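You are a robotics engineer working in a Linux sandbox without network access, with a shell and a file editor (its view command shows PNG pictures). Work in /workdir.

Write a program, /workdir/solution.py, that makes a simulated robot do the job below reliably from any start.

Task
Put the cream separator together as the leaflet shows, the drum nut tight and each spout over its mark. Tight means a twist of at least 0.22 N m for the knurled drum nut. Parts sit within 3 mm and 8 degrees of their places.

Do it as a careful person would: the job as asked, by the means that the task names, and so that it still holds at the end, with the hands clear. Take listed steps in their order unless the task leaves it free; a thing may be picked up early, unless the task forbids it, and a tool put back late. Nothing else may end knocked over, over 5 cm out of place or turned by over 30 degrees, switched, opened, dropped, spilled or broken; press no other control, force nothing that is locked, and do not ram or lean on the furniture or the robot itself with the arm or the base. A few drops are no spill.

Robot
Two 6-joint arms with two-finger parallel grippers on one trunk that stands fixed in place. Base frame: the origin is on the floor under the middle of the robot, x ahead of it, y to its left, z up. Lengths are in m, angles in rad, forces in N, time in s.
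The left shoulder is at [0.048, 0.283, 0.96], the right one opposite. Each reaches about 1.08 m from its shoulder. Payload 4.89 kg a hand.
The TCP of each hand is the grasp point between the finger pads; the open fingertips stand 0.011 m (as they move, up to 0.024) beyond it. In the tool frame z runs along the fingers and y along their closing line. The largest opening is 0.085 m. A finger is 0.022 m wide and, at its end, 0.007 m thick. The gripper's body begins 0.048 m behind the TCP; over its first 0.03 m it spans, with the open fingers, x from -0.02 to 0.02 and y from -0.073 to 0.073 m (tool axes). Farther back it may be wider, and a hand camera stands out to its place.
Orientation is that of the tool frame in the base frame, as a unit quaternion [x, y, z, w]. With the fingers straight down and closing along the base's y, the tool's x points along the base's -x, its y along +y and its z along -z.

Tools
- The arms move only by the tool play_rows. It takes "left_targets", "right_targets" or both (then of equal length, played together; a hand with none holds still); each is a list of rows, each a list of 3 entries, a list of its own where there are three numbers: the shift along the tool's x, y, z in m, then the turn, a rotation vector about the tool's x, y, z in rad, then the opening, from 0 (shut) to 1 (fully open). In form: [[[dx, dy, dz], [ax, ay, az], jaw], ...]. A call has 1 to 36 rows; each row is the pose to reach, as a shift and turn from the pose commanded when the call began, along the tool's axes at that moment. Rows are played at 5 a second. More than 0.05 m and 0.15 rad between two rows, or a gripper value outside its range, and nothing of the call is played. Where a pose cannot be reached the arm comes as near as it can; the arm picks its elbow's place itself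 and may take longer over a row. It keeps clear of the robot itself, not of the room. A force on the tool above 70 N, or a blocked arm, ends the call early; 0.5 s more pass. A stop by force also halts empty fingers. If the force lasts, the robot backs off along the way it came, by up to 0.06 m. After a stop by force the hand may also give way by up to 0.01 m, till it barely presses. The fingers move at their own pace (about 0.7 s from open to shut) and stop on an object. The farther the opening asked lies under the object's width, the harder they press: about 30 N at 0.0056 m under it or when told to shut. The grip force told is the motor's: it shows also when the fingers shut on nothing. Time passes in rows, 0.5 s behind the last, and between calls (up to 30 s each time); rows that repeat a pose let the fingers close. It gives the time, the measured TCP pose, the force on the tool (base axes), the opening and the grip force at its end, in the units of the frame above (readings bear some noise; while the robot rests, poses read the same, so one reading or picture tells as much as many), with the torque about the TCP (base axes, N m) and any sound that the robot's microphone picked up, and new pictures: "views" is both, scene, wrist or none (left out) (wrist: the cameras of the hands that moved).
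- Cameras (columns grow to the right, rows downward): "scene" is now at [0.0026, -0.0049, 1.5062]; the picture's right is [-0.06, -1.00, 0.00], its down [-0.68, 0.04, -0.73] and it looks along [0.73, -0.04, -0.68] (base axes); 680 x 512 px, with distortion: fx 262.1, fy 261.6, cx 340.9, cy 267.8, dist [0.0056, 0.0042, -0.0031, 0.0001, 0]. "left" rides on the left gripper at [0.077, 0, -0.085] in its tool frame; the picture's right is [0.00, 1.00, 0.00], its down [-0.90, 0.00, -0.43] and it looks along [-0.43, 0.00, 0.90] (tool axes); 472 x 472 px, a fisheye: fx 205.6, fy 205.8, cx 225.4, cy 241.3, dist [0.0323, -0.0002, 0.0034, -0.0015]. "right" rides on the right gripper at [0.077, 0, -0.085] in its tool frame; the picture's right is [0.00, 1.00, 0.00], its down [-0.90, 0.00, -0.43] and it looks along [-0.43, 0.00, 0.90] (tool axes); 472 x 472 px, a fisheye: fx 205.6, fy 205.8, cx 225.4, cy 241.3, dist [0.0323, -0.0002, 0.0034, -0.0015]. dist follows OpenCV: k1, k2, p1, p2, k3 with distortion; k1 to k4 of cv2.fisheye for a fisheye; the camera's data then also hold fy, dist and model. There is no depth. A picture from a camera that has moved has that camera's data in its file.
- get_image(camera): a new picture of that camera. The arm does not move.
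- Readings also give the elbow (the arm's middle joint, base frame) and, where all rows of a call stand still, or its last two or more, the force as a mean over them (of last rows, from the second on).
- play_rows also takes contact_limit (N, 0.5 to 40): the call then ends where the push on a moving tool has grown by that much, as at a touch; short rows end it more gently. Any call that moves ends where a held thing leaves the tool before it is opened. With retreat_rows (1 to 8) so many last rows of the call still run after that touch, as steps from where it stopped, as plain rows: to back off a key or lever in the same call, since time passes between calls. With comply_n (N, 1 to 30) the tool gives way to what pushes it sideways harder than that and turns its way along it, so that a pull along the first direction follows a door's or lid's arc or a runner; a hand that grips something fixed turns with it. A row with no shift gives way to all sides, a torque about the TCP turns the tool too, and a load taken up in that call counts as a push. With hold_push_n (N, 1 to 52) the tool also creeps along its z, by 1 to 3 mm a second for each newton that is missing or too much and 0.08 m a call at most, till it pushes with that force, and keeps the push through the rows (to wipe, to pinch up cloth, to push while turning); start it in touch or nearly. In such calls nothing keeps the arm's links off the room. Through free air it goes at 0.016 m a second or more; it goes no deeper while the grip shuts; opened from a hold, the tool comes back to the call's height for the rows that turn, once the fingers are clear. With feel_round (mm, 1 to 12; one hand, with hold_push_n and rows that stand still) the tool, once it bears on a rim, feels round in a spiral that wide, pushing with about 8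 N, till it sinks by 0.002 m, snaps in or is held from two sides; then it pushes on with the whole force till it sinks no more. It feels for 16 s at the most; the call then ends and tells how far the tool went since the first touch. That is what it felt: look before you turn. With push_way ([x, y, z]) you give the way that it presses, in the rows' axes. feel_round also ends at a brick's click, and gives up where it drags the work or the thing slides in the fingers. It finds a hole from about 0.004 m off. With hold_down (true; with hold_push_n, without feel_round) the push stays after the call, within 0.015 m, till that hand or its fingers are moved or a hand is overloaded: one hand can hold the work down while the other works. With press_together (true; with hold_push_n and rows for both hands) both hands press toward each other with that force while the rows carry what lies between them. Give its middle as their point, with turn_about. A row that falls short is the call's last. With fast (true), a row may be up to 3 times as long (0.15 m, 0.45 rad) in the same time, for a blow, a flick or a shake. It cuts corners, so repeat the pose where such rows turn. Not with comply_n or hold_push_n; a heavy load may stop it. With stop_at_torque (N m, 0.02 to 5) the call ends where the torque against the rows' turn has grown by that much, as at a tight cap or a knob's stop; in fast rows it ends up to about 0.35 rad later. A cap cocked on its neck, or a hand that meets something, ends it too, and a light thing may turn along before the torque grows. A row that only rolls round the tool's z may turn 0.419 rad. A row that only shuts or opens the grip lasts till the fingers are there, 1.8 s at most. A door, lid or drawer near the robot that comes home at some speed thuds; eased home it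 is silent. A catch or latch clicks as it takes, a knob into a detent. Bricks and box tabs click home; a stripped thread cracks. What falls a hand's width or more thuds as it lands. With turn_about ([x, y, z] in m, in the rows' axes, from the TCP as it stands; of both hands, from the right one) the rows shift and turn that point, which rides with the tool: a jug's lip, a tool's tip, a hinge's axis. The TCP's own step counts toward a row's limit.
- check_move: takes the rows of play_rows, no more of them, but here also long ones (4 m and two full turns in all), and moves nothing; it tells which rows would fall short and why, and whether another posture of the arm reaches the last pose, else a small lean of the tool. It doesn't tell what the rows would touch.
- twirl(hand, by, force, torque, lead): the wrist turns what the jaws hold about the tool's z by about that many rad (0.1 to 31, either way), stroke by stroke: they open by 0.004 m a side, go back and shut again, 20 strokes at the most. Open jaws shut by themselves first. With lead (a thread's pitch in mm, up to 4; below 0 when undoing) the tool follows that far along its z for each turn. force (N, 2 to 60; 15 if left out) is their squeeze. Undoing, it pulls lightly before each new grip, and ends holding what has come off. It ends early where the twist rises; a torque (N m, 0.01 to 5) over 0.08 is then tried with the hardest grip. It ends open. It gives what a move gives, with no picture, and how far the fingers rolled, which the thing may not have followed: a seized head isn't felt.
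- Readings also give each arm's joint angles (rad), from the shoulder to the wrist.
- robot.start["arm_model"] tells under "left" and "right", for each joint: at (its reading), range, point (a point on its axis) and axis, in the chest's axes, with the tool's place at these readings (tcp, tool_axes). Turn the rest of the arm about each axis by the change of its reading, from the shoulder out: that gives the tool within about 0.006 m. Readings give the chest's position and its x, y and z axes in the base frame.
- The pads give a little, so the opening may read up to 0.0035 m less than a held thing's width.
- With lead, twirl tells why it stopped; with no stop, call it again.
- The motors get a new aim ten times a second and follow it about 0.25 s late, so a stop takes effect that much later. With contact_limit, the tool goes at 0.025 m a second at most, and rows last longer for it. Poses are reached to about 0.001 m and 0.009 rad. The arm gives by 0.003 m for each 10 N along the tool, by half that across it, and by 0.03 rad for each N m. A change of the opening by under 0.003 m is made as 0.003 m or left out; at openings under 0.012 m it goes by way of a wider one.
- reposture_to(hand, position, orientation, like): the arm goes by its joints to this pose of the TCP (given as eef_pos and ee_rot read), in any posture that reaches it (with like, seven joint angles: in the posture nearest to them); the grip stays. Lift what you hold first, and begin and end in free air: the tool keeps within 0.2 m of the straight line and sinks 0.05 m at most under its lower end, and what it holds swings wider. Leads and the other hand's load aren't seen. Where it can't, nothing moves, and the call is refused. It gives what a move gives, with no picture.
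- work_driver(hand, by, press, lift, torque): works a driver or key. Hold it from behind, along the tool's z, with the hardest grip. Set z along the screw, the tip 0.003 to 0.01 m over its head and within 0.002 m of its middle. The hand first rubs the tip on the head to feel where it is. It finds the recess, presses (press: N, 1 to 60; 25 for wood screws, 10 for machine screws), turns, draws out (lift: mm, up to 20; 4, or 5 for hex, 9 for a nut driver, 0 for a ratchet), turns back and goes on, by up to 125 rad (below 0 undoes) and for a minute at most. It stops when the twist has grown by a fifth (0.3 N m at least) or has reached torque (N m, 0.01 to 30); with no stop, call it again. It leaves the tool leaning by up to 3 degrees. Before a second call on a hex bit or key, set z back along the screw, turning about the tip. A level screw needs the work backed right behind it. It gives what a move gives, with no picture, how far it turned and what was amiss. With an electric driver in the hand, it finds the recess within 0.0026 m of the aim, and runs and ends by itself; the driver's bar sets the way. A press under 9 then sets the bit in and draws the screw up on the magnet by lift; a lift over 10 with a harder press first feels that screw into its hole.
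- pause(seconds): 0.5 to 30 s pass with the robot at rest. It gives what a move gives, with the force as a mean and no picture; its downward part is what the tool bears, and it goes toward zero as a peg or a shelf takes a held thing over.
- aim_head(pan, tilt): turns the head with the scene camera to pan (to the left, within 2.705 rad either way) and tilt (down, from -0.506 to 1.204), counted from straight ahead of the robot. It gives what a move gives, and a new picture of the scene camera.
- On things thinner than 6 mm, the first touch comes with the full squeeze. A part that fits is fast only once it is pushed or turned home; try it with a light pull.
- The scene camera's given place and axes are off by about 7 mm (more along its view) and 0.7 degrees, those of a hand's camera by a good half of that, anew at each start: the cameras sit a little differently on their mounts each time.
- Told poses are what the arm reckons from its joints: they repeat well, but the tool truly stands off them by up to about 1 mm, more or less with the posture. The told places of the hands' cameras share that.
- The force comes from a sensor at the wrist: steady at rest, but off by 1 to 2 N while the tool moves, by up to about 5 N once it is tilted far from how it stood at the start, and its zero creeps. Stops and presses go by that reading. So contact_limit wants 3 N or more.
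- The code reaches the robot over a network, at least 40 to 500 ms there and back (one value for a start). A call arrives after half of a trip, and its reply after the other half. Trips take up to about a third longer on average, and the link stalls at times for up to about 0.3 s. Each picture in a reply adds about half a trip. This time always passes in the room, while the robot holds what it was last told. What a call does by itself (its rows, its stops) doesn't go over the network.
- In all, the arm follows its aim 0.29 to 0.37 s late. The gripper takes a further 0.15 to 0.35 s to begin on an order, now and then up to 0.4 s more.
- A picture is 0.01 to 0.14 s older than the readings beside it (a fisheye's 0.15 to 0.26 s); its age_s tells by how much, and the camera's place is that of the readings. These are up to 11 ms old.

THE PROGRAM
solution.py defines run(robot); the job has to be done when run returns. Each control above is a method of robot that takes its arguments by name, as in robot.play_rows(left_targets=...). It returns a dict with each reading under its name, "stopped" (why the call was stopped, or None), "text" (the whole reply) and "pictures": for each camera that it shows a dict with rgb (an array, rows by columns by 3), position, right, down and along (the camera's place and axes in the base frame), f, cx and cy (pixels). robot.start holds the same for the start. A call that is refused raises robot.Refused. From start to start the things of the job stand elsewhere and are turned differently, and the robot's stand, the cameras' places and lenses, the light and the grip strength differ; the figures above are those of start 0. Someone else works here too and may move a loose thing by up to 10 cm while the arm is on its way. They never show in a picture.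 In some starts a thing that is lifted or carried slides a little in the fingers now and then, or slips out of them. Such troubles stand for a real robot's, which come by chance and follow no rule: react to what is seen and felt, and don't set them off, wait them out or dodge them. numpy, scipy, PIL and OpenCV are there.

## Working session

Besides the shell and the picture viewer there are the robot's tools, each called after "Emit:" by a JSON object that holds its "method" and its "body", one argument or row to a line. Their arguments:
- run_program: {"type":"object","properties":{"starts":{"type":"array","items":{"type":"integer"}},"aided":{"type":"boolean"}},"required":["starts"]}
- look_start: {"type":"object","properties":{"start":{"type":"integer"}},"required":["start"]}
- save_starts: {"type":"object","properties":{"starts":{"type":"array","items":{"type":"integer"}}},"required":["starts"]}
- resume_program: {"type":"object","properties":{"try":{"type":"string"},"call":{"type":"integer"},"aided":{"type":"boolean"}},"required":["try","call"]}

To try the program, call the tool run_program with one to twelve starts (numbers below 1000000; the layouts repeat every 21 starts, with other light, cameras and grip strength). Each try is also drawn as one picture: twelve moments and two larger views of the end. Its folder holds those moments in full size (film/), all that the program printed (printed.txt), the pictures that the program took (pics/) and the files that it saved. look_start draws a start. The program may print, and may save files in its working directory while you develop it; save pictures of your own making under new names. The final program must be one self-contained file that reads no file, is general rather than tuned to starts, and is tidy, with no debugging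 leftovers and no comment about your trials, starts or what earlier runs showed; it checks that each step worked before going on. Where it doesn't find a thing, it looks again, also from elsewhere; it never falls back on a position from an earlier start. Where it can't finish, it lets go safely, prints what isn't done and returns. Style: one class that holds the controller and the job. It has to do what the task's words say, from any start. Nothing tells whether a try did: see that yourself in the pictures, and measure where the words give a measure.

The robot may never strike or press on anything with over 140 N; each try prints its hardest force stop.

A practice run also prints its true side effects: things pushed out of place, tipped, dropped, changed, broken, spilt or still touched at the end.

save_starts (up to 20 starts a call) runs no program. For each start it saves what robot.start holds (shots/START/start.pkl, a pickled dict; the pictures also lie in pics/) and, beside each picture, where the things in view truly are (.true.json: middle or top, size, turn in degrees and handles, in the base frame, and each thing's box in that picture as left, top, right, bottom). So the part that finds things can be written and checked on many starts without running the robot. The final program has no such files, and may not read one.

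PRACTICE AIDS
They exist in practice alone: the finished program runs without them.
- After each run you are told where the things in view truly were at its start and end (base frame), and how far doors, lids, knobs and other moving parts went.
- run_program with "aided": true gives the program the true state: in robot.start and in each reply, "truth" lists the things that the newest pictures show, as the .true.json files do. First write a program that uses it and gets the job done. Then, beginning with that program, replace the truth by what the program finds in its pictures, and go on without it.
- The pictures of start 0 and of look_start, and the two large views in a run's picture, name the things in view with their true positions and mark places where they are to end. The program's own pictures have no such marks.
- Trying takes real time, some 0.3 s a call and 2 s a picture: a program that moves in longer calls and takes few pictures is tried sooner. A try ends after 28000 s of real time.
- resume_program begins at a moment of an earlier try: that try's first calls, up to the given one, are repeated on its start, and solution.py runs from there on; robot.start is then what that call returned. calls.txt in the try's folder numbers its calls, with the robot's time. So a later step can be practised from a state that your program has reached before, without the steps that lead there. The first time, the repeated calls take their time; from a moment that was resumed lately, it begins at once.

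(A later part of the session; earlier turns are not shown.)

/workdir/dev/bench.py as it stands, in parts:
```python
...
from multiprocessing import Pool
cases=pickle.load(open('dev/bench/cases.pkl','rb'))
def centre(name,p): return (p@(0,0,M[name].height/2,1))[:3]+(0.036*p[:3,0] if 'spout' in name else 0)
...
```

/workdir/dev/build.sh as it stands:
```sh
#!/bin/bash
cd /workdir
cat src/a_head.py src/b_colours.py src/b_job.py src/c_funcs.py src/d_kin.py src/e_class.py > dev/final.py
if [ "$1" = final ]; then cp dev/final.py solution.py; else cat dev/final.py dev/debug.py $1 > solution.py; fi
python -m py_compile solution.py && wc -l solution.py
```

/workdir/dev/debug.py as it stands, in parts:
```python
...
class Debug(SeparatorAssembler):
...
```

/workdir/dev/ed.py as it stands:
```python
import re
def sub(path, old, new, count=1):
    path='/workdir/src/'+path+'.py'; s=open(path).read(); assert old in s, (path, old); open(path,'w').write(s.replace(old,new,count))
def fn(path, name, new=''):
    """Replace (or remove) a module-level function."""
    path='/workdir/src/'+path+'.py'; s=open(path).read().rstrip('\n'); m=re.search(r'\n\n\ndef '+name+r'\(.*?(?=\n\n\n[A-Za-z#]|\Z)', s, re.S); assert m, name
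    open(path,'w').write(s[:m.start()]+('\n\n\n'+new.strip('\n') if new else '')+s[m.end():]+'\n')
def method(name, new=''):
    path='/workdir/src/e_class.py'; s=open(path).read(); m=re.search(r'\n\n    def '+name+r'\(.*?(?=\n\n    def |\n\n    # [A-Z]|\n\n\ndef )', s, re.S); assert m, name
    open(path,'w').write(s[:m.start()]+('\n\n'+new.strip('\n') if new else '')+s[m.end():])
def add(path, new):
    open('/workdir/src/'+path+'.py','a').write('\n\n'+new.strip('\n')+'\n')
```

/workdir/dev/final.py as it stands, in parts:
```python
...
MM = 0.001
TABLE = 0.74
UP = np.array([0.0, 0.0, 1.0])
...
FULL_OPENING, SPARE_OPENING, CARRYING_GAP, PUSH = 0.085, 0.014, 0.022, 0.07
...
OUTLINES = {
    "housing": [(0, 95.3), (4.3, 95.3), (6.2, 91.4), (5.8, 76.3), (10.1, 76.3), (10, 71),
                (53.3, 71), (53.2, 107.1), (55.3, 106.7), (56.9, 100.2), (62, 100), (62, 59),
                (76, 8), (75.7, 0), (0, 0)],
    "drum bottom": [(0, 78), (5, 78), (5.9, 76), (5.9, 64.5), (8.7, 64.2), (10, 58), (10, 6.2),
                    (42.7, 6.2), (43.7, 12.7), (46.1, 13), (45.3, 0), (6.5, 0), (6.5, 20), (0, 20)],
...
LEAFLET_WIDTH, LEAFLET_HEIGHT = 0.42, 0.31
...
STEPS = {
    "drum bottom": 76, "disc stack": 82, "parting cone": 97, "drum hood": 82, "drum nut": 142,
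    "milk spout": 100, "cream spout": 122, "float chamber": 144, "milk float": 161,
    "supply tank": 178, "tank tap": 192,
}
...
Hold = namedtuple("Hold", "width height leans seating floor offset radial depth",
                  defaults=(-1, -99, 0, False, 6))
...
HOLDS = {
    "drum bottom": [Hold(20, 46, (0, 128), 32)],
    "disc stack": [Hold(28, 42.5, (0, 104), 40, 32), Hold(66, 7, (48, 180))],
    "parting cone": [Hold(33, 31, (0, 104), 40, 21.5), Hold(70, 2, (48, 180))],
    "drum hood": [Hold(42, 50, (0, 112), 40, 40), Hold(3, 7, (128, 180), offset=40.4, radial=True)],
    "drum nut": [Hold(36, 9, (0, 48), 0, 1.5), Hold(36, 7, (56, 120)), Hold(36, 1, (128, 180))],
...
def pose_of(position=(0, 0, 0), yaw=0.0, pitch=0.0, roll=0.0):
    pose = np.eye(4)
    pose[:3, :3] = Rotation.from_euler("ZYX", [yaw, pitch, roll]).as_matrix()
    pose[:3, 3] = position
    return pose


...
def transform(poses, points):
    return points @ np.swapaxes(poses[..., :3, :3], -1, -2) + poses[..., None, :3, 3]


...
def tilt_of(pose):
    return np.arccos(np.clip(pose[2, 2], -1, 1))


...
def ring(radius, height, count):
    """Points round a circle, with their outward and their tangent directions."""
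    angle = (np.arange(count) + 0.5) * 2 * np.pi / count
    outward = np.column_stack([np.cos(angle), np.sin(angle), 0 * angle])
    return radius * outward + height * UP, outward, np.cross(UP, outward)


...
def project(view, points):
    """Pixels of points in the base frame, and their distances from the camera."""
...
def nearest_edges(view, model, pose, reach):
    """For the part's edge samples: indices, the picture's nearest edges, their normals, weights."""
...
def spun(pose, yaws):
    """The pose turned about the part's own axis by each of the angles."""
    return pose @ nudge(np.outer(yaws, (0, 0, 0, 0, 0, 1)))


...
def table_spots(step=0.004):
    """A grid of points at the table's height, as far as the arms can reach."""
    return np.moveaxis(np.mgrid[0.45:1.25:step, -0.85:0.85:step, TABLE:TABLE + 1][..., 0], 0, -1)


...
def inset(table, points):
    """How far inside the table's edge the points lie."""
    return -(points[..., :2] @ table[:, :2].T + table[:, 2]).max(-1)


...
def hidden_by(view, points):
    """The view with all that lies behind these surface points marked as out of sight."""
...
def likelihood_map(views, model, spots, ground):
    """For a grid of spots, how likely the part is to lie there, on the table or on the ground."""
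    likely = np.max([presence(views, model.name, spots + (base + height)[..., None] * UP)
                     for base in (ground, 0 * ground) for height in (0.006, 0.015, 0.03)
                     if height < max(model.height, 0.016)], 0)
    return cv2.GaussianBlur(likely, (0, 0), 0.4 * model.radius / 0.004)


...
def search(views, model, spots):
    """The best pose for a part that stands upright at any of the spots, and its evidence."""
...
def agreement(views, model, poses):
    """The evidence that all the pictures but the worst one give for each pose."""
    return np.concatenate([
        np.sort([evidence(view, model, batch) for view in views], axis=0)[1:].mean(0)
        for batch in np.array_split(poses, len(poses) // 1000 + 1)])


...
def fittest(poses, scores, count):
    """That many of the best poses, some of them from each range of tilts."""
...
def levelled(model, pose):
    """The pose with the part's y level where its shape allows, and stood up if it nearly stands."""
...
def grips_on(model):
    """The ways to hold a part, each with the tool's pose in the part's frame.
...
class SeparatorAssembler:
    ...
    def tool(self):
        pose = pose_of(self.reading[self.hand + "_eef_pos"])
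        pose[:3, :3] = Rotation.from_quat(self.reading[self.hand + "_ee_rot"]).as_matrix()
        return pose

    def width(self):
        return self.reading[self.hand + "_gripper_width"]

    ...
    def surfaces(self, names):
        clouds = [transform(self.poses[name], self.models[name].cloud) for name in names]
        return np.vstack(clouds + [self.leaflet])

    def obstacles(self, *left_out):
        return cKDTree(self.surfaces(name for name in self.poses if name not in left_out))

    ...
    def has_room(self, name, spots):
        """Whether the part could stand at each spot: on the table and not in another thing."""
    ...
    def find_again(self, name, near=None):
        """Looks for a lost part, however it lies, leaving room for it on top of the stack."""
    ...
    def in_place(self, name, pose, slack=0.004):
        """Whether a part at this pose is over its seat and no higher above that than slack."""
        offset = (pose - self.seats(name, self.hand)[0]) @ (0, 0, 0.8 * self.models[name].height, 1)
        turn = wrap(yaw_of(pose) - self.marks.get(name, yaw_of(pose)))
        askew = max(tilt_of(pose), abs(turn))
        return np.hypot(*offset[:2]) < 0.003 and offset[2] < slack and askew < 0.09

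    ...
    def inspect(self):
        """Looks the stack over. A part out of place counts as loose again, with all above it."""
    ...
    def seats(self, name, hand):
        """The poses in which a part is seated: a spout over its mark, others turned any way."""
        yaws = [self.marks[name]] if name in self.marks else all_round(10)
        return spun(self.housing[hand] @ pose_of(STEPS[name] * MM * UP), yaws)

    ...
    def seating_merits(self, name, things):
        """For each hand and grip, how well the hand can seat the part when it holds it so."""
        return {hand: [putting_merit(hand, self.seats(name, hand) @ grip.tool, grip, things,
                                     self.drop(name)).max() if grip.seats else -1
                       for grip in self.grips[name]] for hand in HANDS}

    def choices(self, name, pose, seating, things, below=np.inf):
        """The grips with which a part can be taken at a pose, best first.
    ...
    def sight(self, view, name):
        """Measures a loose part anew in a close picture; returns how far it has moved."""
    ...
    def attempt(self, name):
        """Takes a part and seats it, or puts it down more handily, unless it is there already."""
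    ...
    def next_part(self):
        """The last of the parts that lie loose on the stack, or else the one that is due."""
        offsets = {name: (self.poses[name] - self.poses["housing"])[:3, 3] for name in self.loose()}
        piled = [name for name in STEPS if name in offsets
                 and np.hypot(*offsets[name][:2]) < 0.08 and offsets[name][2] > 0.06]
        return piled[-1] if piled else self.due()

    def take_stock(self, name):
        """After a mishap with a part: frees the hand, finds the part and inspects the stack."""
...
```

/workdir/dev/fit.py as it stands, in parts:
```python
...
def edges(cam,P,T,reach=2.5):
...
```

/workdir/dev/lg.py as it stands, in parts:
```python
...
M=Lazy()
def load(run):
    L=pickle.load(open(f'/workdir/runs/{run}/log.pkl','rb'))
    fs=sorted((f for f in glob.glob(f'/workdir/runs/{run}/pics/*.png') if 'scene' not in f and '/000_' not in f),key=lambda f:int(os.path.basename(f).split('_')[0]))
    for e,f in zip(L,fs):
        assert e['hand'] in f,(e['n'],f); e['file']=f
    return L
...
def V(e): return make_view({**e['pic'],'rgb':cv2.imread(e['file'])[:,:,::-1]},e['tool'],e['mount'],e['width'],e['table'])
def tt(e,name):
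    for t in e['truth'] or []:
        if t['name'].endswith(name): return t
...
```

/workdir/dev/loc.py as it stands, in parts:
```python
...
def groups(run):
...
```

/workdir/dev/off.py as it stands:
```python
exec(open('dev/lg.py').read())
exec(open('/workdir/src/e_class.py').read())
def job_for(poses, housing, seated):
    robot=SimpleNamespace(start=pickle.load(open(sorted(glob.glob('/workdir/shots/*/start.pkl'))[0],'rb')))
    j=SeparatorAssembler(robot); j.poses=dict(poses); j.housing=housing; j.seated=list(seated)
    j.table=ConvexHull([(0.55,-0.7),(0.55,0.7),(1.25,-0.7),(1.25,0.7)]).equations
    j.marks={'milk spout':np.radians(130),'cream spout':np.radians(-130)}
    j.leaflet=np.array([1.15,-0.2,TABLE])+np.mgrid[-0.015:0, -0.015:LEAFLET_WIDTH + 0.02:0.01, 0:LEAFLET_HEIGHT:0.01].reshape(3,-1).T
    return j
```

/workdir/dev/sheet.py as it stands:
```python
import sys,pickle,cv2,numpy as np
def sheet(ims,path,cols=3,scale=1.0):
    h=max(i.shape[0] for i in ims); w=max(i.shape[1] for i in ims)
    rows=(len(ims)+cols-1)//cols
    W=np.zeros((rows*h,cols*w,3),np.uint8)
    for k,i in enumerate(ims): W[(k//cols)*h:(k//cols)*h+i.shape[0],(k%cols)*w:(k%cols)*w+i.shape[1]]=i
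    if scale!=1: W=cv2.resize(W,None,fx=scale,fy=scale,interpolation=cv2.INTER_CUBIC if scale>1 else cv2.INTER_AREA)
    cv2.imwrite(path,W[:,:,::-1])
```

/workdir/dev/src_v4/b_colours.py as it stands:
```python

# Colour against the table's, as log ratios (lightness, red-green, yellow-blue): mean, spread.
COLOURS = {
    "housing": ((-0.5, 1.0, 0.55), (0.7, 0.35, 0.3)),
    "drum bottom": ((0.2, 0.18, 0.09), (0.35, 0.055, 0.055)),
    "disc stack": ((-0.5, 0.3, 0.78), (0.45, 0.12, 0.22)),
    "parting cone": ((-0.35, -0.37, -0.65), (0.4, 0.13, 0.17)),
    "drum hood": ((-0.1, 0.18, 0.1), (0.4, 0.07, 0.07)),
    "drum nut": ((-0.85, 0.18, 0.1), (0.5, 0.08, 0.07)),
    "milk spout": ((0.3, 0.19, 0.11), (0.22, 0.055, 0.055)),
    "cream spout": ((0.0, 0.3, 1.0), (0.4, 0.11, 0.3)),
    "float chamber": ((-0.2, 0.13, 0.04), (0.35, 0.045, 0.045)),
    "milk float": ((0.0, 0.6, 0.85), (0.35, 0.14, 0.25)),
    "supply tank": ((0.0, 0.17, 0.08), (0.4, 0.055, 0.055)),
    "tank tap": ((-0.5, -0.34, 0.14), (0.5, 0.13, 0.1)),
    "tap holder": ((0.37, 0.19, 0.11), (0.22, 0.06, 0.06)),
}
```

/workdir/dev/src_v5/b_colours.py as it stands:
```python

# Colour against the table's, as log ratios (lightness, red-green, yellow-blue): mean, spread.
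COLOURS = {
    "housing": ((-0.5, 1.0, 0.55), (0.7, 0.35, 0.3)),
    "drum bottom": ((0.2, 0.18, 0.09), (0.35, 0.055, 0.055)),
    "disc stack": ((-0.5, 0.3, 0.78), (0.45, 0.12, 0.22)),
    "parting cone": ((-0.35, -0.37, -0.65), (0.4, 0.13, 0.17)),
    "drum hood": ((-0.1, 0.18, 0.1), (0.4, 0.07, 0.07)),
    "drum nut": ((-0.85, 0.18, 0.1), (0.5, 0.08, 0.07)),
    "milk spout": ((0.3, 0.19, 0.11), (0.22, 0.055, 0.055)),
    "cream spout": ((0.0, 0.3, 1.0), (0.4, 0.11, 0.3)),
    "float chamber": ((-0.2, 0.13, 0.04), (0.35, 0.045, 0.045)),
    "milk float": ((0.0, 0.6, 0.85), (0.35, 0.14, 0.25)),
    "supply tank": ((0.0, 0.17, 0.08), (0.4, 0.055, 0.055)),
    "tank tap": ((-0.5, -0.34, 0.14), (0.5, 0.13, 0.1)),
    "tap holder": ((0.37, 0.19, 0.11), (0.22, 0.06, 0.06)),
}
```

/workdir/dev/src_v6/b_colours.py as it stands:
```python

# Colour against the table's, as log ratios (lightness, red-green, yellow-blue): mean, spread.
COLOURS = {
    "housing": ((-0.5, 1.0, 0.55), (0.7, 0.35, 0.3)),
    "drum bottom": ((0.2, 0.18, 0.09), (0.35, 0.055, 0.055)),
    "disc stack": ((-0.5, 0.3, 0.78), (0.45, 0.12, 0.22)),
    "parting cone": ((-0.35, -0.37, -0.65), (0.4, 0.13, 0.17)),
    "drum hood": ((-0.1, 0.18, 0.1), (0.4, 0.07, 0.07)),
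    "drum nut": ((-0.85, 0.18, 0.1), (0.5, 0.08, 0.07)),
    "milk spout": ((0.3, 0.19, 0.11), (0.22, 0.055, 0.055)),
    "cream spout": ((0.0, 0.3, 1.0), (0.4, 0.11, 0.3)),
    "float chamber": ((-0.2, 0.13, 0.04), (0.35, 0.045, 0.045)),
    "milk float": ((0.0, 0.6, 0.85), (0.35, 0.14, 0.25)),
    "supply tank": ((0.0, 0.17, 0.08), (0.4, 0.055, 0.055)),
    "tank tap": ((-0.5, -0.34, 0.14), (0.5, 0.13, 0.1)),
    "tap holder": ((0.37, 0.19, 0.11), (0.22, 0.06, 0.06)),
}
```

View /workdir/dev/o.png

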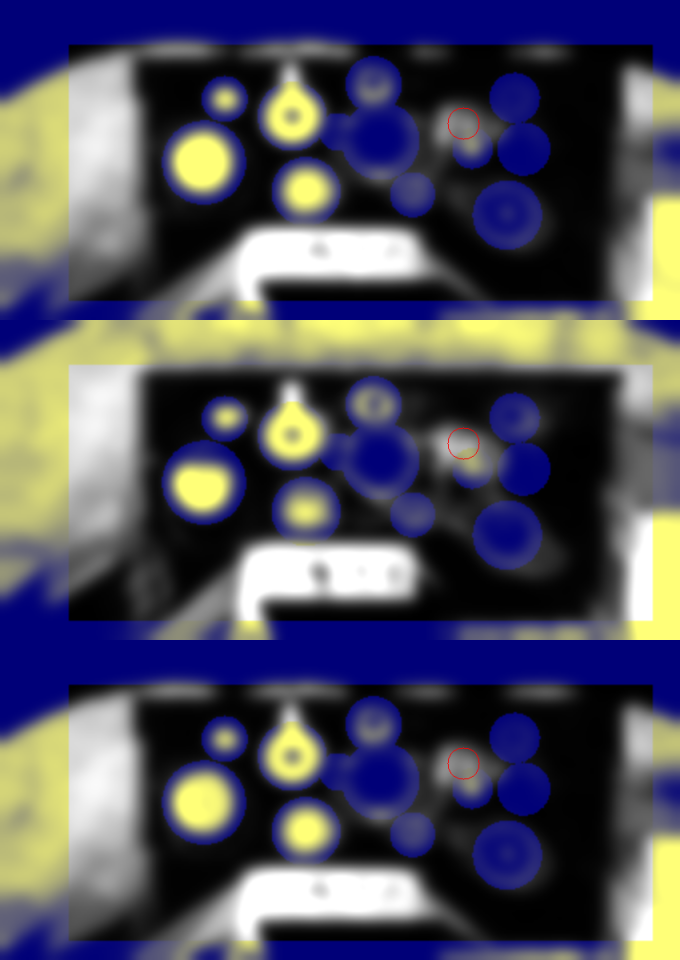

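```bash
cd /workdir && cat > /tmp/e1.py <<'E'
exec(open('/workdir/dev/ed.py').read())
import glob
def anysub(old,new):
    for f in glob.glob('/workdir/src/*.py'):
        s=open(f).read()
        if old in s:
            assert s.count(old)==1,(f,old); open(f,'w').write(s.replace(old,new)); return
    raise SystemExit('missing '+old)
E
cp /tmp/e1.py dev/ed2.py; cat > /tmp/e2.py <<'E'
exec(open('/workdir/dev/ed2.py').read())
anysub('"drum bottom": ((0.2, 0.18, 0.09), (0.35, 0.055, 0.055))','"drum bottom": ((0.1, 0.19, 0.11), (0.4, 0.055, 0.055))')
anysub('"disc stack": ((-0.5, 0.3, 0.78), (0.45, 0.12, 0.22))','"disc stack": ((-0.55, 0.33, 0.85), (0.5, 0.12, 0.22))')
anysub('"milk float": ((0.0, 0.6, 0.85), (0.35, 0.14, 0.25))','"milk float": ((-0.1, 0.72, 1.0), (0.35, 0.15, 0.27))')
anysub('"tank tap": ((-0.5, -0.34, 0.14), (0.5, 0.13, 0.1))','"tank tap": ((-0.35, -0.34, 0.18), (0.5, 0.15, 0.1))')
anysub('''def hidden_by(view, points):
    """The view with all that lies behind these surface points marked as out of sight."""''','''def hidden_by(view, points, margin=0.008):
    """The view with all that lies over margin behind these surface points put out of sight."""''')
anysub('distance + 0.008)','distance + margin)')
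anysub('''def scattered(views''','''def sharpness(view, model, pose):
    """How exactly the part's edges lie on the picture's: about 1 for a true fit."""
    index, pixels, normal, weight = nearest_edges(view, model, pose, 2.5)
    off = ((pixels - project(view, transform(pose, model.edges[index, :3]))[0]) * normal).sum(1)
    return 2.5 * (weight ** 2 * np.exp(-(off / 0.6) ** 2)).sum() / (len(index) + 3)


def scattered(views''')
anysub('''    ranges = np.digitize(poses[:, 2, 2], (-0.7, 0.2, 0.9))
    leads = [scores[ranges == index].max(initial=0) for index in range(4)]''','''    ranges = np.digitize(poses[:, 2, 2], (-0.93, -0.6, 0.2, 0.9))
    leads = [scores[ranges == index].max(initial=0) for index in range(5)]''')
anysub('''    poses = [*fittest(poses, scores, 8), *guessed]''','''    poses = [*fittest(poses, scores, 10), *guessed]''')
anysub('''    likely[8:] = 1
    return poses, agreement(views, model, poses) * likely
''','''    likely[10:] = 1
    sharp = np.sort([[sharpness(view, model, pose) for pose in poses] for view in views], axis=0)
    return poses, agreement(views, model, poses) * sharp[1:].mean(0) * likely
''')
anysub('''        spots = table_spots()
        for x in (0.83, 0.68, 0.95):''','''        spots = table_spots()
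        unseen = self.has_room(name, spots) & (inset(self.table, spots) > 0.03)
        for x in (0.83, 0.68, 0.95):''')
anysub('''            likely = likelihood_map([hidden_by(view, known) for view in views], self.models[name],
                                    spots, np.zeros(spots.shape[:2]))
            likely *= self.has_room(name, spots)
            for _ in range(2):
                place = spots.reshape(-1, 3)[likely.argmax()]
                likely *= np.linalg.norm(spots - place, axis=-1) > 0.12
''','''            views = [hidden_by(view, known, margin=-1) for view in views]
            likely = likelihood_map(views, self.models[name], spots, np.zeros(spots.shape[:2]))
            for _ in range(2):
                place = spots.reshape(-1, 3)[(likely * unseen).argmax()]
                unseen &= np.linalg.norm(spots - place, axis=-1) > 0.1
''')
E
python /tmp/e2.py
cat > dev/map2.py <<'E'
"""For each logged survey of a search: how the part's true place ranks in the map, old and new."""
exec(open('dev/off.py').read())
import re
J=None; ims=[]
for d in sorted(glob.glob('runs/0[12]*_start*')):
    run=os.path.basename(d)
    if run[:3]<'019' or not os.path.exists(d+'/log.pkl'): continue
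    L=load(run); tr=open(d+'/trace.txt').read(); S=[e for e in L if 'hiding_places' in e['why']]
    F=[(int(a),b) for a,b in re.findall(r'^#(\d+) t=\d+ FIND AGAIN ([a-z]+ [a-z]+)',tr,re.M)]
    lo,hi,l0,l1=[np.array(x.split(),float)/1000 for x in re.search(r'table \[(.*?)\] \[(.*?)\] leaflet \[(.*?)\] \[(.*?)\]',tr).groups()]
    done={}
    for k in range(0,len(S)-3,4):
        g=S[k:k+4]; e=g[-1]; name=[b for a,b in F if a<g[0]['n']][-1]; t=next((tt(x,name) for x in g if tt(x,name)),None)
        if not t or not 0.7<t['centre'][2]<0.8: continue
        key=(name,*np.round(t['centre'],2)); done[key]=done.get(key,0)+1
        if done[key]>3: continue
        J=J or job_for(e['poses'],e['housing'],e['seated']); J.poses=dict(e['poses'])
        J.table=ConvexHull([lo,hi,(lo[0],hi[1]),(hi[0],lo[1])]).equations
        J.leaflet=np.array([l0[0]+0.015,l0[1]+0.015,TABLE])+np.mgrid[-0.015:0, -0.015:LEAFLET_WIDTH + 0.02:0.01, 0:LEAFLET_HEIGHT:0.01].reshape(3,-1).T
        views=[V(x) for x in g]; spots=table_spots(); known=J.surfaces(o for o in J.poses if o!=name); out=[]
        for margin,edge in ((0.008,0),(-1,0.03)):
            likely=likelihood_map([hidden_by(v,known,margin) for v in views],M[name],spots,np.zeros(spots.shape[:2]))*J.has_room(name,spots)*(inset(J.table,spots)>edge)
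            if margin<0 and name=='drum bottom': ims.append(cv2.resize(np.dstack([likely*255/0.6]*3).clip(0,255).astype(np.uint8),None,fx=1.5,fy=1.5))
            vals=[]
            for rank in range(8):
                place=spots.reshape(-1,3)[likely.argmax()]; vals.append(likely.max())
                if np.hypot(*(place-t['centre'])[:2])<0.09: break
                likely*=np.linalg.norm(spots-place,axis=-1)>0.1
            out.append(f'rank {rank} {vals[-1]:.2f} top {vals[0]:.2f}')
        print(run,e['n'],name,t['tilt'],*out,sep=' | ',flush=True)
sheet(ims,'dev/o.png',cols=2)
E
OMP_NUM_THREADS=1 timeout 570 python dev/map2.py
```

```text
019_start1 | 406 | cream spout | 180 | rank 0 0.65 top 0.65 | rank 0 0.65 top 0.65
019_start10 | 86 | drum bottom | 122 | rank 0 0.66 top 0.66 | rank 0 0.63 top 0.63
019_start10 | 126 | drum bottom | 122 | rank 5 0.41 top 0.55 | rank 0 0.40 top 0.40
019_start3 | 207 | milk spout | 180 | rank 0 0.57 top 0.57 | rank 0 0.57 top 0.57
019_start5 | 488 | tank tap | 84 | rank 0 0.81 top 0.81 | rank 0 0.81 top 0.81
019_start6 | 54 | tank tap | 85 | rank 0 0.80 top 0.80 | rank 0 0.77 top 0.77
019_start6 | 638 | tank tap | 85 | rank 0 0.81 top 0.81 | rank 0 0.77 top 0.77
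019_start6 | 690 | tank tap | 85 | rank 0 0.83 top 0.83 | rank 0 0.78 top 0.78
019_start7 | 295 | cream spout | 180 | rank 0 0.65 top 0.65 | rank 0 0.65 top 0.65
020_start6 | 54 | tank tap | 85 | rank 0 0.80 top 0.80 | rank 0 0.77 top 0.77
023_start10 | 681 | milk float | 141 | rank 0 0.55 top 0.55 | rank 0 0.55 top 0.55
023_start10 | 751 | milk float | 141 | rank 0 0.56 top 0.56 | rank 0 0.56 top 0.56
023_start10 | 790 | milk float | 141 | rank 0 0.70 top 0.70 | rank 0 0.70 top 0.70
023_start15 | 85 | drum bottom | 122 | rank 7 0.43 top 0.65 | rank 3 0.40 top 0.65
023_start15 | 125 | drum bottom | 122 | rank 3 0.50 top 0.63 | rank 0 0.50 top 0.50
023_start15 | 166 | drum bottom | 122 | rank 7 0.43 top 0.61 | rank 3 0.41 top 0.61
023_start16 | 179 | drum hood | 116 | rank 0 0.73 top 0.73 | rank 0 0.73 top 0.73
023_start18 | 242 | cream spout | 180 | rank 0 0.66 top 0.66 | rank 0 0.66 top 0.66
```

View /workdir/dev/o.png

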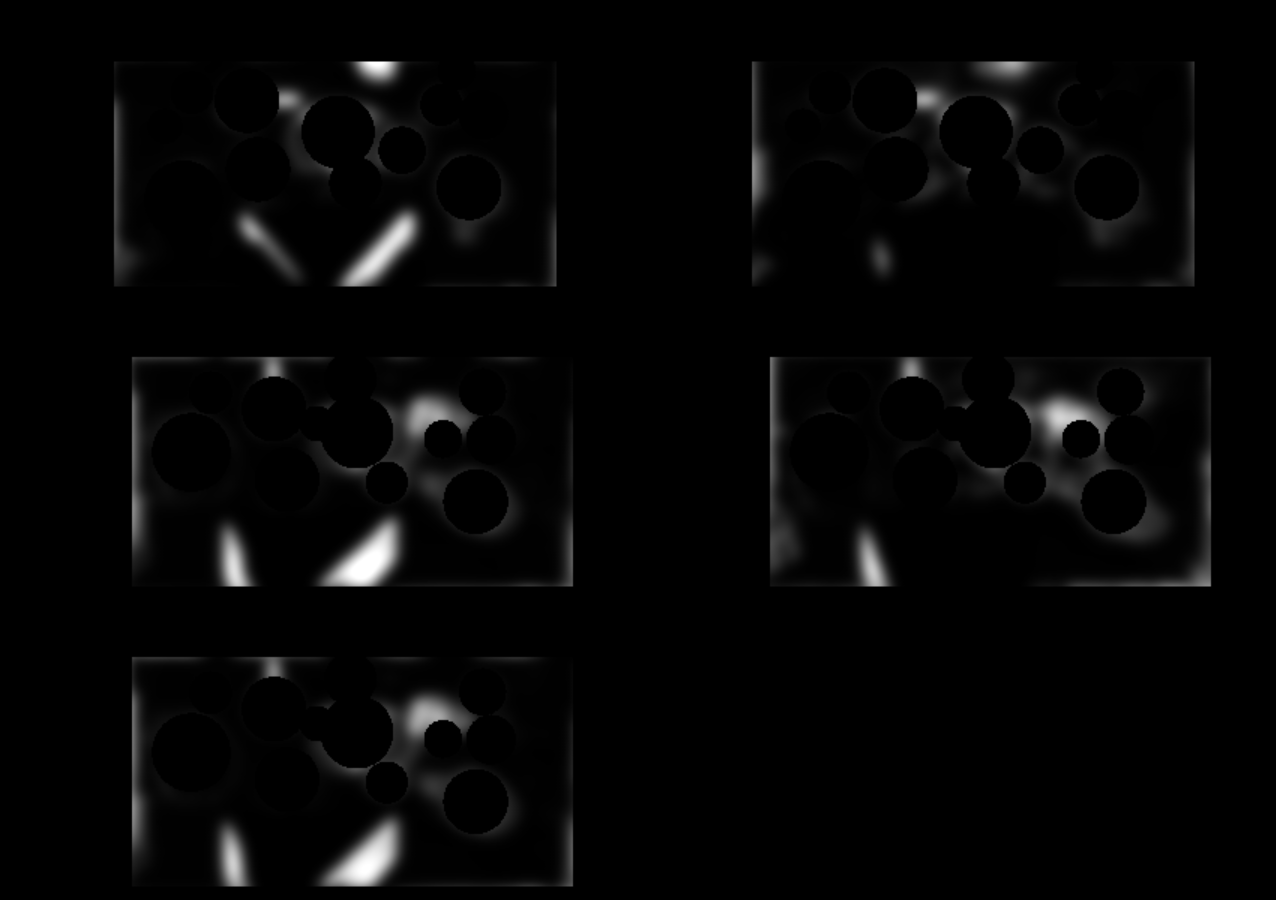

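```bash
cd /workdir && sed -i "s#cases=pickle.load(open('dev/bench/cases.pkl','rb'))#cases=pickle.load(open('dev/bench/'+os.environ.get('CASES','cases')+'.pkl','rb'))#" dev/bench.py && (nohup sh -c "python dev/bench.py v7 > dev/bench/v7.txt 2>&1; CASES=ghosts python dev/bench.py g7 > dev/bench/g7.txt 2>&1; touch dev/bench/done7" >/dev/null 2>&1 &) 
cat > dev/tap3.py <<'E'
"""Share of random resting poses of the tap in the tank for which a grip is found."""
exec(open('dev/off.py').read())
P,Hs,S,p=pickle.load(open('dev/tap1.pkl','rb')); name='tank tap'
j=job_for(P,Hs,S); m=j.models[name]; tank=P['supply tank']; rng=np.random.default_rng(1)
if not os.path.exists('dev/tap3.pkl'):
    sec=np.zeros((600,500),np.uint8); cv2.fillPoly(sec,[np.round(np.array(OUTLINES['supply tank'])*4).astype(np.int32)],1)
    sdf=(cv2.distanceTransform(1-sec,cv2.DIST_L2,5)-cv2.distanceTransform(sec,cv2.DIST_L2,5))/4000
    from scipy.optimize import minimize
    from scipy.ndimage import map_coordinates
    def pose(x): return pose_of(x[:3]*MM,x[3]/40,x[4]/40)@pose_of(-0.06*UP)
    def gap(x):
        q=transform(pose(x),m.cloud); return map_coordinates(sdf,[q[:,2]*4000,np.hypot(q[:,0],q[:,1])*4000],order=1,mode='nearest')*1000
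    out=[]
    while len(out)<40:
        x=np.r_[rng.uniform(-50,50,2),rng.uniform(30,65),rng.uniform(0,6.28)*40,rng.uniform(0.8,2.3)*40]
        if gap(x).min()<0: continue
        step=2.0
        for it in range(rng.choice((150,400,1200))):
            y=x+rng.normal(size=5)*rng.choice((0.3,1.0))*(0.4,0.4,1,0.4,1)
            if y[2]<x[2] and gap(y).min()>0: x=y
        q=pose(x); g=gap(x); h=m.cloud[:,2]
        if g[h>0.06].min()<0.6 and g[h<0.05].min()<0.6: out.append(q)
    pickle.dump(out,open('dev/tap3.pkl','wb'))
out=pickle.load(open('dev/tap3.pkl','rb')); print(sorted(round(np.degrees(tilt_of(q))) for q in out))
def cover(label,holds):
    HOLDS[name]=holds; j.grips[name]=grips_on(m); things=j.obstacles(name); seating=j.seating_merits(name,things); res=[]; t=time.time()
    for q in out:
        c=j.choices(name,levelled(m,tank@q),seating,things); res.append(f'{c[0].width*1000:.0f}' if c else '-')
    print(label,len(j.grips[name]),'grips',sum(r!='-' for r in res),'of',len(res),' '.join(res),'%.1fs'%((time.time()-t)/len(out)),flush=True)
if __name__=='__main__':
    base=list(HOLDS[name]); cover('now',base)
    cover('+82',base+[Hold(26,83,(48,132),depth=3)])
    cover('+stem',base+[Hold(11.3,h,(48,132),depth=3) for h in (15,35,60)])
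    cover('all',base+[Hold(26,83,(48,132),depth=3)]+[Hold(11.3,h,(48,132),depth=3) for h in (15,35,60)])
    SPARE_OPENING=0.008
    cover('narrow now',base)
    cover('narrow all',base+[Hold(26,83,(48,132),depth=3)]+[Hold(11.3,h,(48,132),depth=3) for h in (15,35,60)])
E
OMP_NUM_THREADS=1 timeout 570 python dev/tap3.py
```

```text
[71, 77, 81, 84, 84, 84, 84, 84, 84, 84, 84, 84, 84, 84, 84, 84, 84, 84, 84, 84, 84, 84, 85, 87, 89, 89, 90, 93, 96, 96, 98, 99, 103, 106, 106, 109, 111, 111, 126, 131]
now 51 grips 20 of 40 26 11 - - - 26 26 26 - 26 26 26 - 26 11 - - - 26 - 26 26 - - - - 11 - - 26 26 11 11 - 11 - - - 26 - 0.6s
+82 73 grips 27 of 40 26 11 - 26 26 26 26 26 - 26 26 26 - 26 11 - 26 - 26 26 26 26 - 26 - - 11 - - 26 26 11 11 - 11 26 - 26 26 - 0.8s
+stem 116 grips 38 of 40 11 11 11 11 - 11 11 11 11 26 26 26 11 11 11 11 11 11 11 11 11 26 11 11 11 11 11 11 11 26 26 11 11 11 11 11 11 - 11 11 1.4s
all 138 grips 40 of 40 11 11 11 26 26 11 11 11 11 26 26 26 11 11 11 11 11 11 11 11 11 26 11 11 11 11 11 11 11 26 26 11 11 11 11 26 11 26 11 11 1.7s
narrow now 51 grips 31 of 40 26 11 - 26 26 26 26 26 - 26 26 26 11 26 11 26 26 - 26 - 26 26 - 26 11 11 11 - - 26 26 11 11 11 11 26 11 - 26 - 0.5s
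narrow all 135 grips 40 of 40 11 11 11 11 26 11 11 11 11 26 26 11 11 11 11 11 11 11 11 11 26 26 11 11 11 11 11 11 11 11 26 11 11 11 11 11 11 26 26 11 1.6s
```

```bash
cd /workdir && cat > /tmp/e3.py <<'E'
exec(open('/workdir/dev/ed2.py').read())
anysub('''    "tank tap": [Hold(26, 80, (0, 120), 72), Hold(11.3, 55, (48, 120), 72)],
''','''    "tank tap": [Hold(26, 80, (0, 120), 72), Hold(11.3, 55, (48, 120), 72),
                 Hold(26, 83, (48, 132), depth=3),
                 *(Hold(11.3, height, (48, 132), depth=3) for height in (15, 35, 60))],
''')
E
python /tmp/e3.py
cat > dev/rest_mc.py <<'E'
"""Random resting poses of each part on the stack at its step (no friction)."""
exec(open('dev/lg.py').read())
from scipy.ndimage import map_coordinates
rng=np.random.default_rng(1); OUT={}
names=list(STEPS)
for k,name in enumerate(names):
    sec=np.zeros((1400,700),np.uint8)
    for o in ['housing']+names[:k]: cv2.fillPoly(sec,[np.round((np.array(OUTLINES[o])+(0,STEPS.get(o,0)))*4).astype(np.int32)],1)
    top=np.flatnonzero(sec.any(1)).max()/4
    sdf=(cv2.distanceTransform(1-sec,cv2.DIST_L2,5)-cv2.distanceTransform(sec,cv2.DIST_L2,5))/4
    o=np.array(OUTLINES[name],float); cloud=[]
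    for a,b in zip(o,np.roll(o,-1,0)):
        n=int(np.ceil(np.linalg.norm(b-a)/4))
        for s in np.arange(n)/n:
            r,h=a+s*(b-a); cloud.append(ring(r,h,int(r*1.5)+1)[0])
    cloud=np.vstack(cloud); s=np.zeros((480,400),np.uint8); cv2.fillPoly(s,[np.round(o*4).astype(np.int32)],1); com=np.average(np.arange(480),weights=s@np.arange(400))/4
    cloud=(cloud-com*UP).astype(np.float32); size=np.linalg.norm(cloud,axis=1).max()
    def gap(R,c):
        q=cloud@R.T.astype(np.float32)+c.astype(np.float32); return sdf[np.clip(q[:,2]*4+.5,0,1399).astype(int),np.minimum(np.hypot(q[:,0],q[:,1])*4+.5,699).astype(int)].min()
    res=[]; off=0; t=time.time()
    while len(res)<24 and time.time()-t<45:
        a=rng.uniform(0,6.28); r=rng.uniform(3,60); c=np.array([r*np.cos(a),r*np.sin(a),top+size+2])
        R=Rotation.from_euler('ZY',[rng.uniform(0,6.28),rng.uniform(0,0.5) if rng.random()<0.7 else rng.uniform(0,3.14)]).as_matrix()
        while gap(R,c-UP)>0 and c[2]>60: c=c-UP
        idle=0; turns=Rotation.from_rotvec(rng.normal(size=(300,3))*rng.choice((0.4,1.2),(300,1))/size).as_matrix()
        while idle<250 and c[2]>60:
            d=rng.normal(size=3)*rng.choice((0.4,1.2)); d[2]=-abs(d[2])*0.5-0.02; R2=turns[rng.integers(300)]@R
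            if gap(R2,c+d)>0: R,c,idle=R2,c+d,0
            else: idle+=1
        if c[2]<=60: off+=1; continue
        p=np.eye(4); p[:3,:3]=R; p[:3,3]=(c-com*R[:,2])*MM; res.append(p)
    OUT[name]=res; print(name,'off',off,' '.join(f'{np.degrees(tilt_of(p)):.0f}' for p in sorted(res,key=tilt_of)),flush=True)
pickle.dump(OUT,open('dev/rests.pkl','wb'))
E
OMP_NUM_THREADS=1 timeout 575 python dev/rest_mc.py
```

```text
drum bottom off 1 0 0 0 1 3 4 5 8 9 16 17 20 21 25 25 26 28 31 87 87 103 123 123 123
disc stack off 8 0 1 1 1 1 1 1 14 33 43 51 54 82 83 85 86 86 86 86 87 87 127 146 147
parting cone off 8 0 1 1 2 14 16 43 44 45 56 57 65 65 67 70 78 79 79 79 80 80 132 146 147
drum hood off 7 0 24 24 24 24 24 24 24 25 27 27 27 28 28 28 33 33 33 52 52 72 133 139 172
drum nut off 10 6 8 9 9 10 15 34 41 46 46 46 47 47 47 47 47 47 63 85 85 132 138 140 175
milk spout off 47 0 0 0 0 0 0 0 0 0 0 0 0 20 21 24 24 26 26 26 87 94 138 171 174
cream spout off 52 0 0 0 0 0 0 0 0 0 0 0 15 17 17 17 19 19 85 98 155 179 179 180 180
float chamber off 16 9 9 14 15 15 15 16 16 16 17 17 17 17 18 19 20 20 21 56 77 87 176 180 180
milk float off 2 0 0 0 0 0 0 0 0 0 0 0 0 0 0 0 1 2 2 14 20 22 118 142 163
supply tank off 5 5 5 9 10 10 11 11 11 12 12 13 13 15 15 20 20 49 55 89 122 144 145 160 165
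tank tap off 0 0 0 9 73 84 84 84 84 84 84 84 84 84 84 84 84 84 84 84 84 84 84 84 137
```

```bash
cd /workdir && cat > dev/rest_plan.py <<'E'
exec(open('dev/off.py').read())
P,Hs,S,p=pickle.load(open('dev/tap1.pkl','rb')); OUT=pickle.load(open('dev/rests.pkl','rb')); names=list(STEPS)
j=job_for(P,Hs,S); H=P['housing']
def cover(name,holds=None,label=''):
    k=names.index(name); j.seated=names[:k]; j.poses={'housing':H,**{o:j.seats(o,'left')[0] for o in names[:k]}}; m=j.models[name]
    if holds: HOLDS[name]=holds; j.grips[name]=grips_on(m)
    things=j.obstacles(name); seating=j.seating_merits(name,things); res=[]; bad=0
    for q in sorted(OUT[name],key=tilt_of):
        q=H@q
        if 'spout' in name: q=next((s for s in spun(q,np.radians([0,90,180,270])+q[0,3]*1e4) if things.query(transform(s,m.cloud[np.hypot(*m.cloud[:,:2].T)>0.066]))[0].min()>0.003),q)
        if j.in_place(name,q): continue
        c=j.choices(name,levelled(m,q),seating,things); t=f'{np.degrees(tilt_of(q)):.0f}'
        if c: res.append(t)
        else:
            cen=((q@(0,0,m.height/2,1))[:3]-H[:3,3])*1000; res.append(f'[{t} r{np.hypot(*cen[:2]):.0f} z{cen[2]:.0f}]'); bad+=1
    print(name,label,'no grip',bad,'of',len(res),':',' '.join(res),flush=True)
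if __name__=='__main__':
    for name in names: cover(name)
E
OMP_NUM_THREADS=1 timeout 575 python dev/rest_plan.py; cat dev/bench/v7.txt
```

```text
drum bottom  no grip 2 of 24 : 0 0 0 1 3 4 5 8 9 16 17 20 21 25 25 26 28 31 87 87 103 [123 r18 z97] [123 r18 z97] 123
disc stack  no grip 0 of 23 : 0 1 1 1 1 1 14 33 43 51 54 82 83 85 86 86 86 86 87 87 127 146 147
parting cone  no grip 0 of 24 : 0 1 1 2 14 16 43 44 45 56 57 65 65 67 70 78 79 79 79 80 80 132 146 147
drum hood  no grip 0 of 24 : 0 24 24 24 24 24 24 24 25 27 27 27 28 28 28 33 33 33 52 52 72 133 139 172
drum nut  no grip 1 of 24 : 6 8 9 9 10 15 34 41 46 46 46 47 47 47 47 47 47 63 85 [85 r51 z119] 132 138 140 175
milk spout  no grip 1 of 24 : 0 0 0 0 0 0 0 0 0 0 0 0 20 21 24 24 26 26 26 87 [94 r46 z168] 138 171 174
cream spout  no grip 0 of 24 : 0 0 0 0 0 0 0 0 0 0 0 15 17 17 17 19 19 85 98 155 179 179 180 180
float chamber  no grip 0 of 24 : 9 9 14 15 15 15 16 16 16 17 17 17 17 18 19 20 20 21 56 77 87 176 180 180
milk float  no grip 0 of 18 : 0 0 0 0 0 0 0 0 0 1 2 2 14 20 22 118 142 163
supply tank  no grip 0 of 24 : 5 5 9 10 10 11 11 11 12 12 13 13 15 15 20 20 49 55 89 122 144 145 160 165
tank tap  no grip 0 of 24 : 0 0 9 73 84 84 84 84 84 84 84 84 84 84 84 84 84 84 84 84 84 84 84 137
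```

```bash
cd /workdir && cat > /tmp/e4.py <<'E'
exec(open('/workdir/dev/ed2.py').read())
anysub('''handicap=0.5 * (hold.radial or yaw == np.pi)))''','''handicap=0.5 * (hold.radial or yaw == np.pi) + (hold.depth < 6)))''')
E
python /tmp/e4.py
cat > dev/mkresume.py <<'E'
"""usage: mkresume.py RUN CALL NAME  -> dev/resume.py, an extra for build.sh"""
exec(open('dev/lg.py').read())
import re,base64
run,call,name=sys.argv[1],int(sys.argv[2]),sys.argv[3]
L=load(run); tr=open(f'runs/{run}/trace.txt').read(); past=[e for e in L if e['n']<=call]; nxt=next(e for e in L if e['n']>call)
lo,hi,l0,l1=[np.array(x.split(),float)/1000 for x in re.search(r'table \[(.*?)\] \[(.*?)\] leaflet \[(.*?)\] \[(.*?)\]',tr).groups()]
S=dict(poses={k:v.tolist() for k,v in past[-1]['poses'].items() if k!=name},seated=past[-1]['seated'],housing={k:v.tolist() for k,v in nxt['housing'].items()},hand=past[-1]['hand'],
 mount={e['hand']:e['mount'].tolist() for e in past},table_colour={e['hand']:e['table'].tolist() for e in past},marks={k:float(np.radians(v)) for k,v in eval(re.findall(r"cal right .*(\{.*\})",tr)[0]).items()},
 table=ConvexHull([lo,hi,(lo[0],hi[1]),(hi[0],lo[1])]).equations.tolist(),leaflet=[float(l0[0]+0.015),float(l0[1]+0.015),TABLE])
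open('dev/resume.py','w').write(f'''

STATE, LOST = {S!r}, {name!r}


def resumed(s):
    for k in ('poses', 'housing', 'mount', 'table_colour'):
        setattr(s, k, {{a: np.array(b) for a, b in STATE[k].items()}})
    s.seated, s.marks, s.table, s.hand = STATE['seated'], STATE['marks'], np.array(STATE['table']), STATE['hand']
    s.leaflet = np.array(STATE['leaflet']) + np.mgrid[-0.015:0, -0.015:LEAFLET_WIDTH + 0.02:0.01, 0:LEAFLET_HEIGHT:0.01].reshape(3, -1).T
    s.aim, s.opening = s.tool(), min(s.width(), FULL_OPENING)
    s.take_stock(LOST)
    for _ in range(8):
        if LOST in s.seated: return
        name = s.next_part()
        try:
            if name not in s.poses: s.find_again(name)
            s.attempt(name); s.inspect()
        except StepFailed:
            s.take_stock(name)


Debug.assemble = resumed
''')
E
for r in 10 15 17 18; do grep -A1 " DROP " runs/023_start$r/trace.txt | grep FAILED | tail -1; done
for k in $(seq 55); do [ -f dev/bench/done7 ] && break; sleep 10; done; cat dev/bench/v7.txt; cut -c1-140 dev/bench/g7.txt
```

```text
#652 t=1633 FAILED the milk float was dropped
#56 t=117 FAILED the drum bottom was dropped
#452 t=1216 FAILED the milk float was dropped
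#633 t=1646 FAILED the tank tap was droppedcut: dev/bench/g7.txt: No such file or directory
```

```bash
cd /workdir && for k in $(seq 57); do [ -f dev/bench/done7 ] && break; sleep 10; done; cat dev/bench/v7.txt; cut -c1-140 dev/bench/g7.txt
```

```text
right 220 of 225 clear 211 likely 219 time 10.9
WRONG 25 014_start11 float chamber true [ 182. -311.   20.]/180 got [ 179. -313.   39.]/156 good 0.11 bad 0.13
WRONG 39 014_start8 drum hood true [  2.   4. 126.]/17 got [ -0.  -0. 129.]/3 good 0.01 bad 0.12
weak  77 019_start10 drum bottom true [-201.   98.   25.]/122 got [-201.   98.   25.]/122 good 0.22 bad 0.02
WRONG 86 019_start10 cream spout true [-24. -26. 114.]/0 got [-22. -60.  92.]/100 good 0.00 bad 0.02
WRONG 111 019_start5 tank tap true [  79. -115.   10.]/84 got [  64. -120.   46.]/179 good 0.00 bad 0.05
WRONG 173 023_start10 milk float true [-16. 124.  13.]/141 got [-20. 124.  11.]/177 good 0.19 bad 0.26
right 0 of 41 clear 0 likely 0 time 9.4
WRONG 0 019_start1 disc stack true [-35.  21. 119.]/80 got [235. 265.  54.]/21 good 0.00 bad 0.01
WRONG 1 019_start1 disc stack true [-35.  21. 119.]/80 got [ 259. -660.   22.]/121 good 0.00 bad 0.00
WRONG 2 019_start1 cream spout true [150. 247.  14.]/180 got [-14.  69. 179.]/130 good 0.00 bad 0.01
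WRONG 3 019_start10 drum bottom true [-201.   98.   25.]/122 got [ 155. -660.   49.]/83 good 0.00 bad 0.01
WRONG 4 019_start10 drum bottom true [-201.   98.   25.]/122 got [ 263. -153.   26.]/121 good 0.00 bad 0.05
WRONG 5 019_start3 tank tap true [ 12.  22. 202.]/84 got [-184.  329.    9.]/84 good 0.00 bad 0.01
WRONG 6 019_start5 tank tap true [  79. -115.   10.]/84 got [-205.  267.    8.]/88 good 0.00 bad 0.01
WRONG 7 019_start6 tank tap true [-189. -306.   10.]/85 got [-209.  267.    9.]/88 good 0.00 bad 0.01
WRONG 8 019_start6 tank tap true [-189. -306.   10.]/85 got [-114.  -40.  166.]/57 good 0.00 bad 0.01
WRONG 9 019_start6 tank tap true [-189. -306.   10.]/85 got [-233.  391.   44.]/2 good 0.00 bad 0.01
WRONG 10 019_start6 tank tap true [-189. -306.   10.]/85 got [-197.  445.   10.]/83 good 0.00 bad 0.01
WRONG 11 019_start7 cream spout true [ 90. 274.  14.]/180 got [ 24.  45. 161.]/47 good 0.00 bad 0.01
WRONG 12 019_start7 tank tap true [-13.  11. 202.]/85 got [-186. -214.   13.]/80 good 0.00 bad 0.01
WRONG 13 023_start10 disc stack true [ 30.  26. 118.]/79 got [142. 333.  55.]/29 good 0.00 bad 0.01
WRONG 14 023_start10 disc stack true [ 30.  26. 118.]/79 got [ 217. -392.   90.]/130 good 0.00 bad 0.00
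WRONG 15 023_start10 milk float true [-16. 124.  13.]/141 got [ 26. -59.  13.]/139 good 0.00 bad 0.04
WRONG 16 023_start10 milk float true [-16. 124.  13.]/141 got [ 17. -63.  15.]/146 good 0.00 bad 0.03
WRONG 17 023_start10 milk float true [-16. 124.  13.]/141 got [ 17. -89.  25.]/44 good 0.00 bad 0.03
WRONG 18 023_start13 drum nut true [ -78. -598. -722.]/90 got [-118.  -87.   21.]/76 good 0.00 bad 0.08
WRONG 19 023_start13 drum nut true [ -78. -598. -722.]/90 got [104. 637.  17.]/84 good 0.00 bad 0.08
WRONG 20 023_start13 drum nut true [ -78. -598. -722.]/90 got [244. 687.  20.]/86 good 0.00 bad 0.20
WRONG 21 023_start13 drum nut true [ -78. -598. -722.]/90 got [145. 832.  17.]/85 good 0.00 bad 0.18
WRONG 22 023_start13 drum nut true [ -78. -598. -722.]/90 got [ 150. -410.   90.]/63 good 0.00 bad 0.14
WRONG 23 023_start13 drum nut true [ -78. -598. -722.]/90 got [-127.  -60.   17.]/126 good 0.00 bad 0.08
WRONG 24 023_start13 drum nut true [ -78. -598. -722.]/90 got [-60. 690.  20.]/87 good 0.00 bad 0.10
WRONG 25 023_start13 drum nut true [ -78. -598. -722.]/90 got [ 45. 660.  17.]/90 good 0.00 bad 0.17
WRONG 26 023_start13 drum nut true [ -78. -598. -722.]/90 got [217. 634.  19.]/88 good 0.00 bad 0.14
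WRONG 27 023_start15 drum bottom true [-41. 208.  25.]/122 got [ 299. -291.   23.]/123 good 0.00 bad 0.08
WRONG 28 023_start15 drum bottom true [-41. 208.  25.]/122 got [-262. -220.   48.]/83 good 0.00 bad 0.06
WRONG 29 023_start15 drum bottom true [-41. 208.  25.]/122 got [ 162. -207.   51.]/135 good 0.00 bad 0.07
WRONG 30 023_start15 drum bottom true [-41. 208.  25.]/122 got [-261. -562.   50.]/82 good 0.00 bad 0.05
WRONG 31 023_start15 drum bottom true [-41. 208.  25.]/122 got [ 298. -291.   25.]/122 good 0.00 bad 0.12
WRONG 32 023_start15 drum bottom true [-41. 208.  25.]/122 got [-148. -687.   25.]/121 good 0.00 bad 0.01
WRONG 33 023_start15 drum bottom true [-41. 208.  25.]/122 got [ 252. -237.   46.]/85 good 0.00 bad 0.07
WRONG 34 023_start16 drum hood true [ 26. 485.  32.]/116 got [-115. -131.   56.]/135 good 0.00 bad 0.06
WRONG 35 023_start17 milk float true [ -5.   4. 174.]/141 got [ 267. -279.   13.]/178 good 0.00 bad 0.00
WRONG 36 023_start17 milk float true [ -5.   4. 174.]/141 got [ 256. -256.   26.]/85 good 0.00 bad 0.01
WRONG 37 023_start18 cream spout true [ 28. 238.  14.]/180 got [ 22. 108. 100.]/134 good 0.00 bad 0.02
WRONG 38 023_start18 tank tap true [-21. -20. 202.]/84 got [-187.  351.   10.]/83 good 0.00 bad 0.01
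WRONG 39 023_start19 parting cone true [ -0.   1. 115.]/0 got [ 192. -221.   23.]/125 good 0.00 bad 0.00
WRONG 40 023_start4 tank tap true [ 18.  -7. 202.]/84 got [-111.   78.   18.]/78 good 0.00 bad 0.01
```

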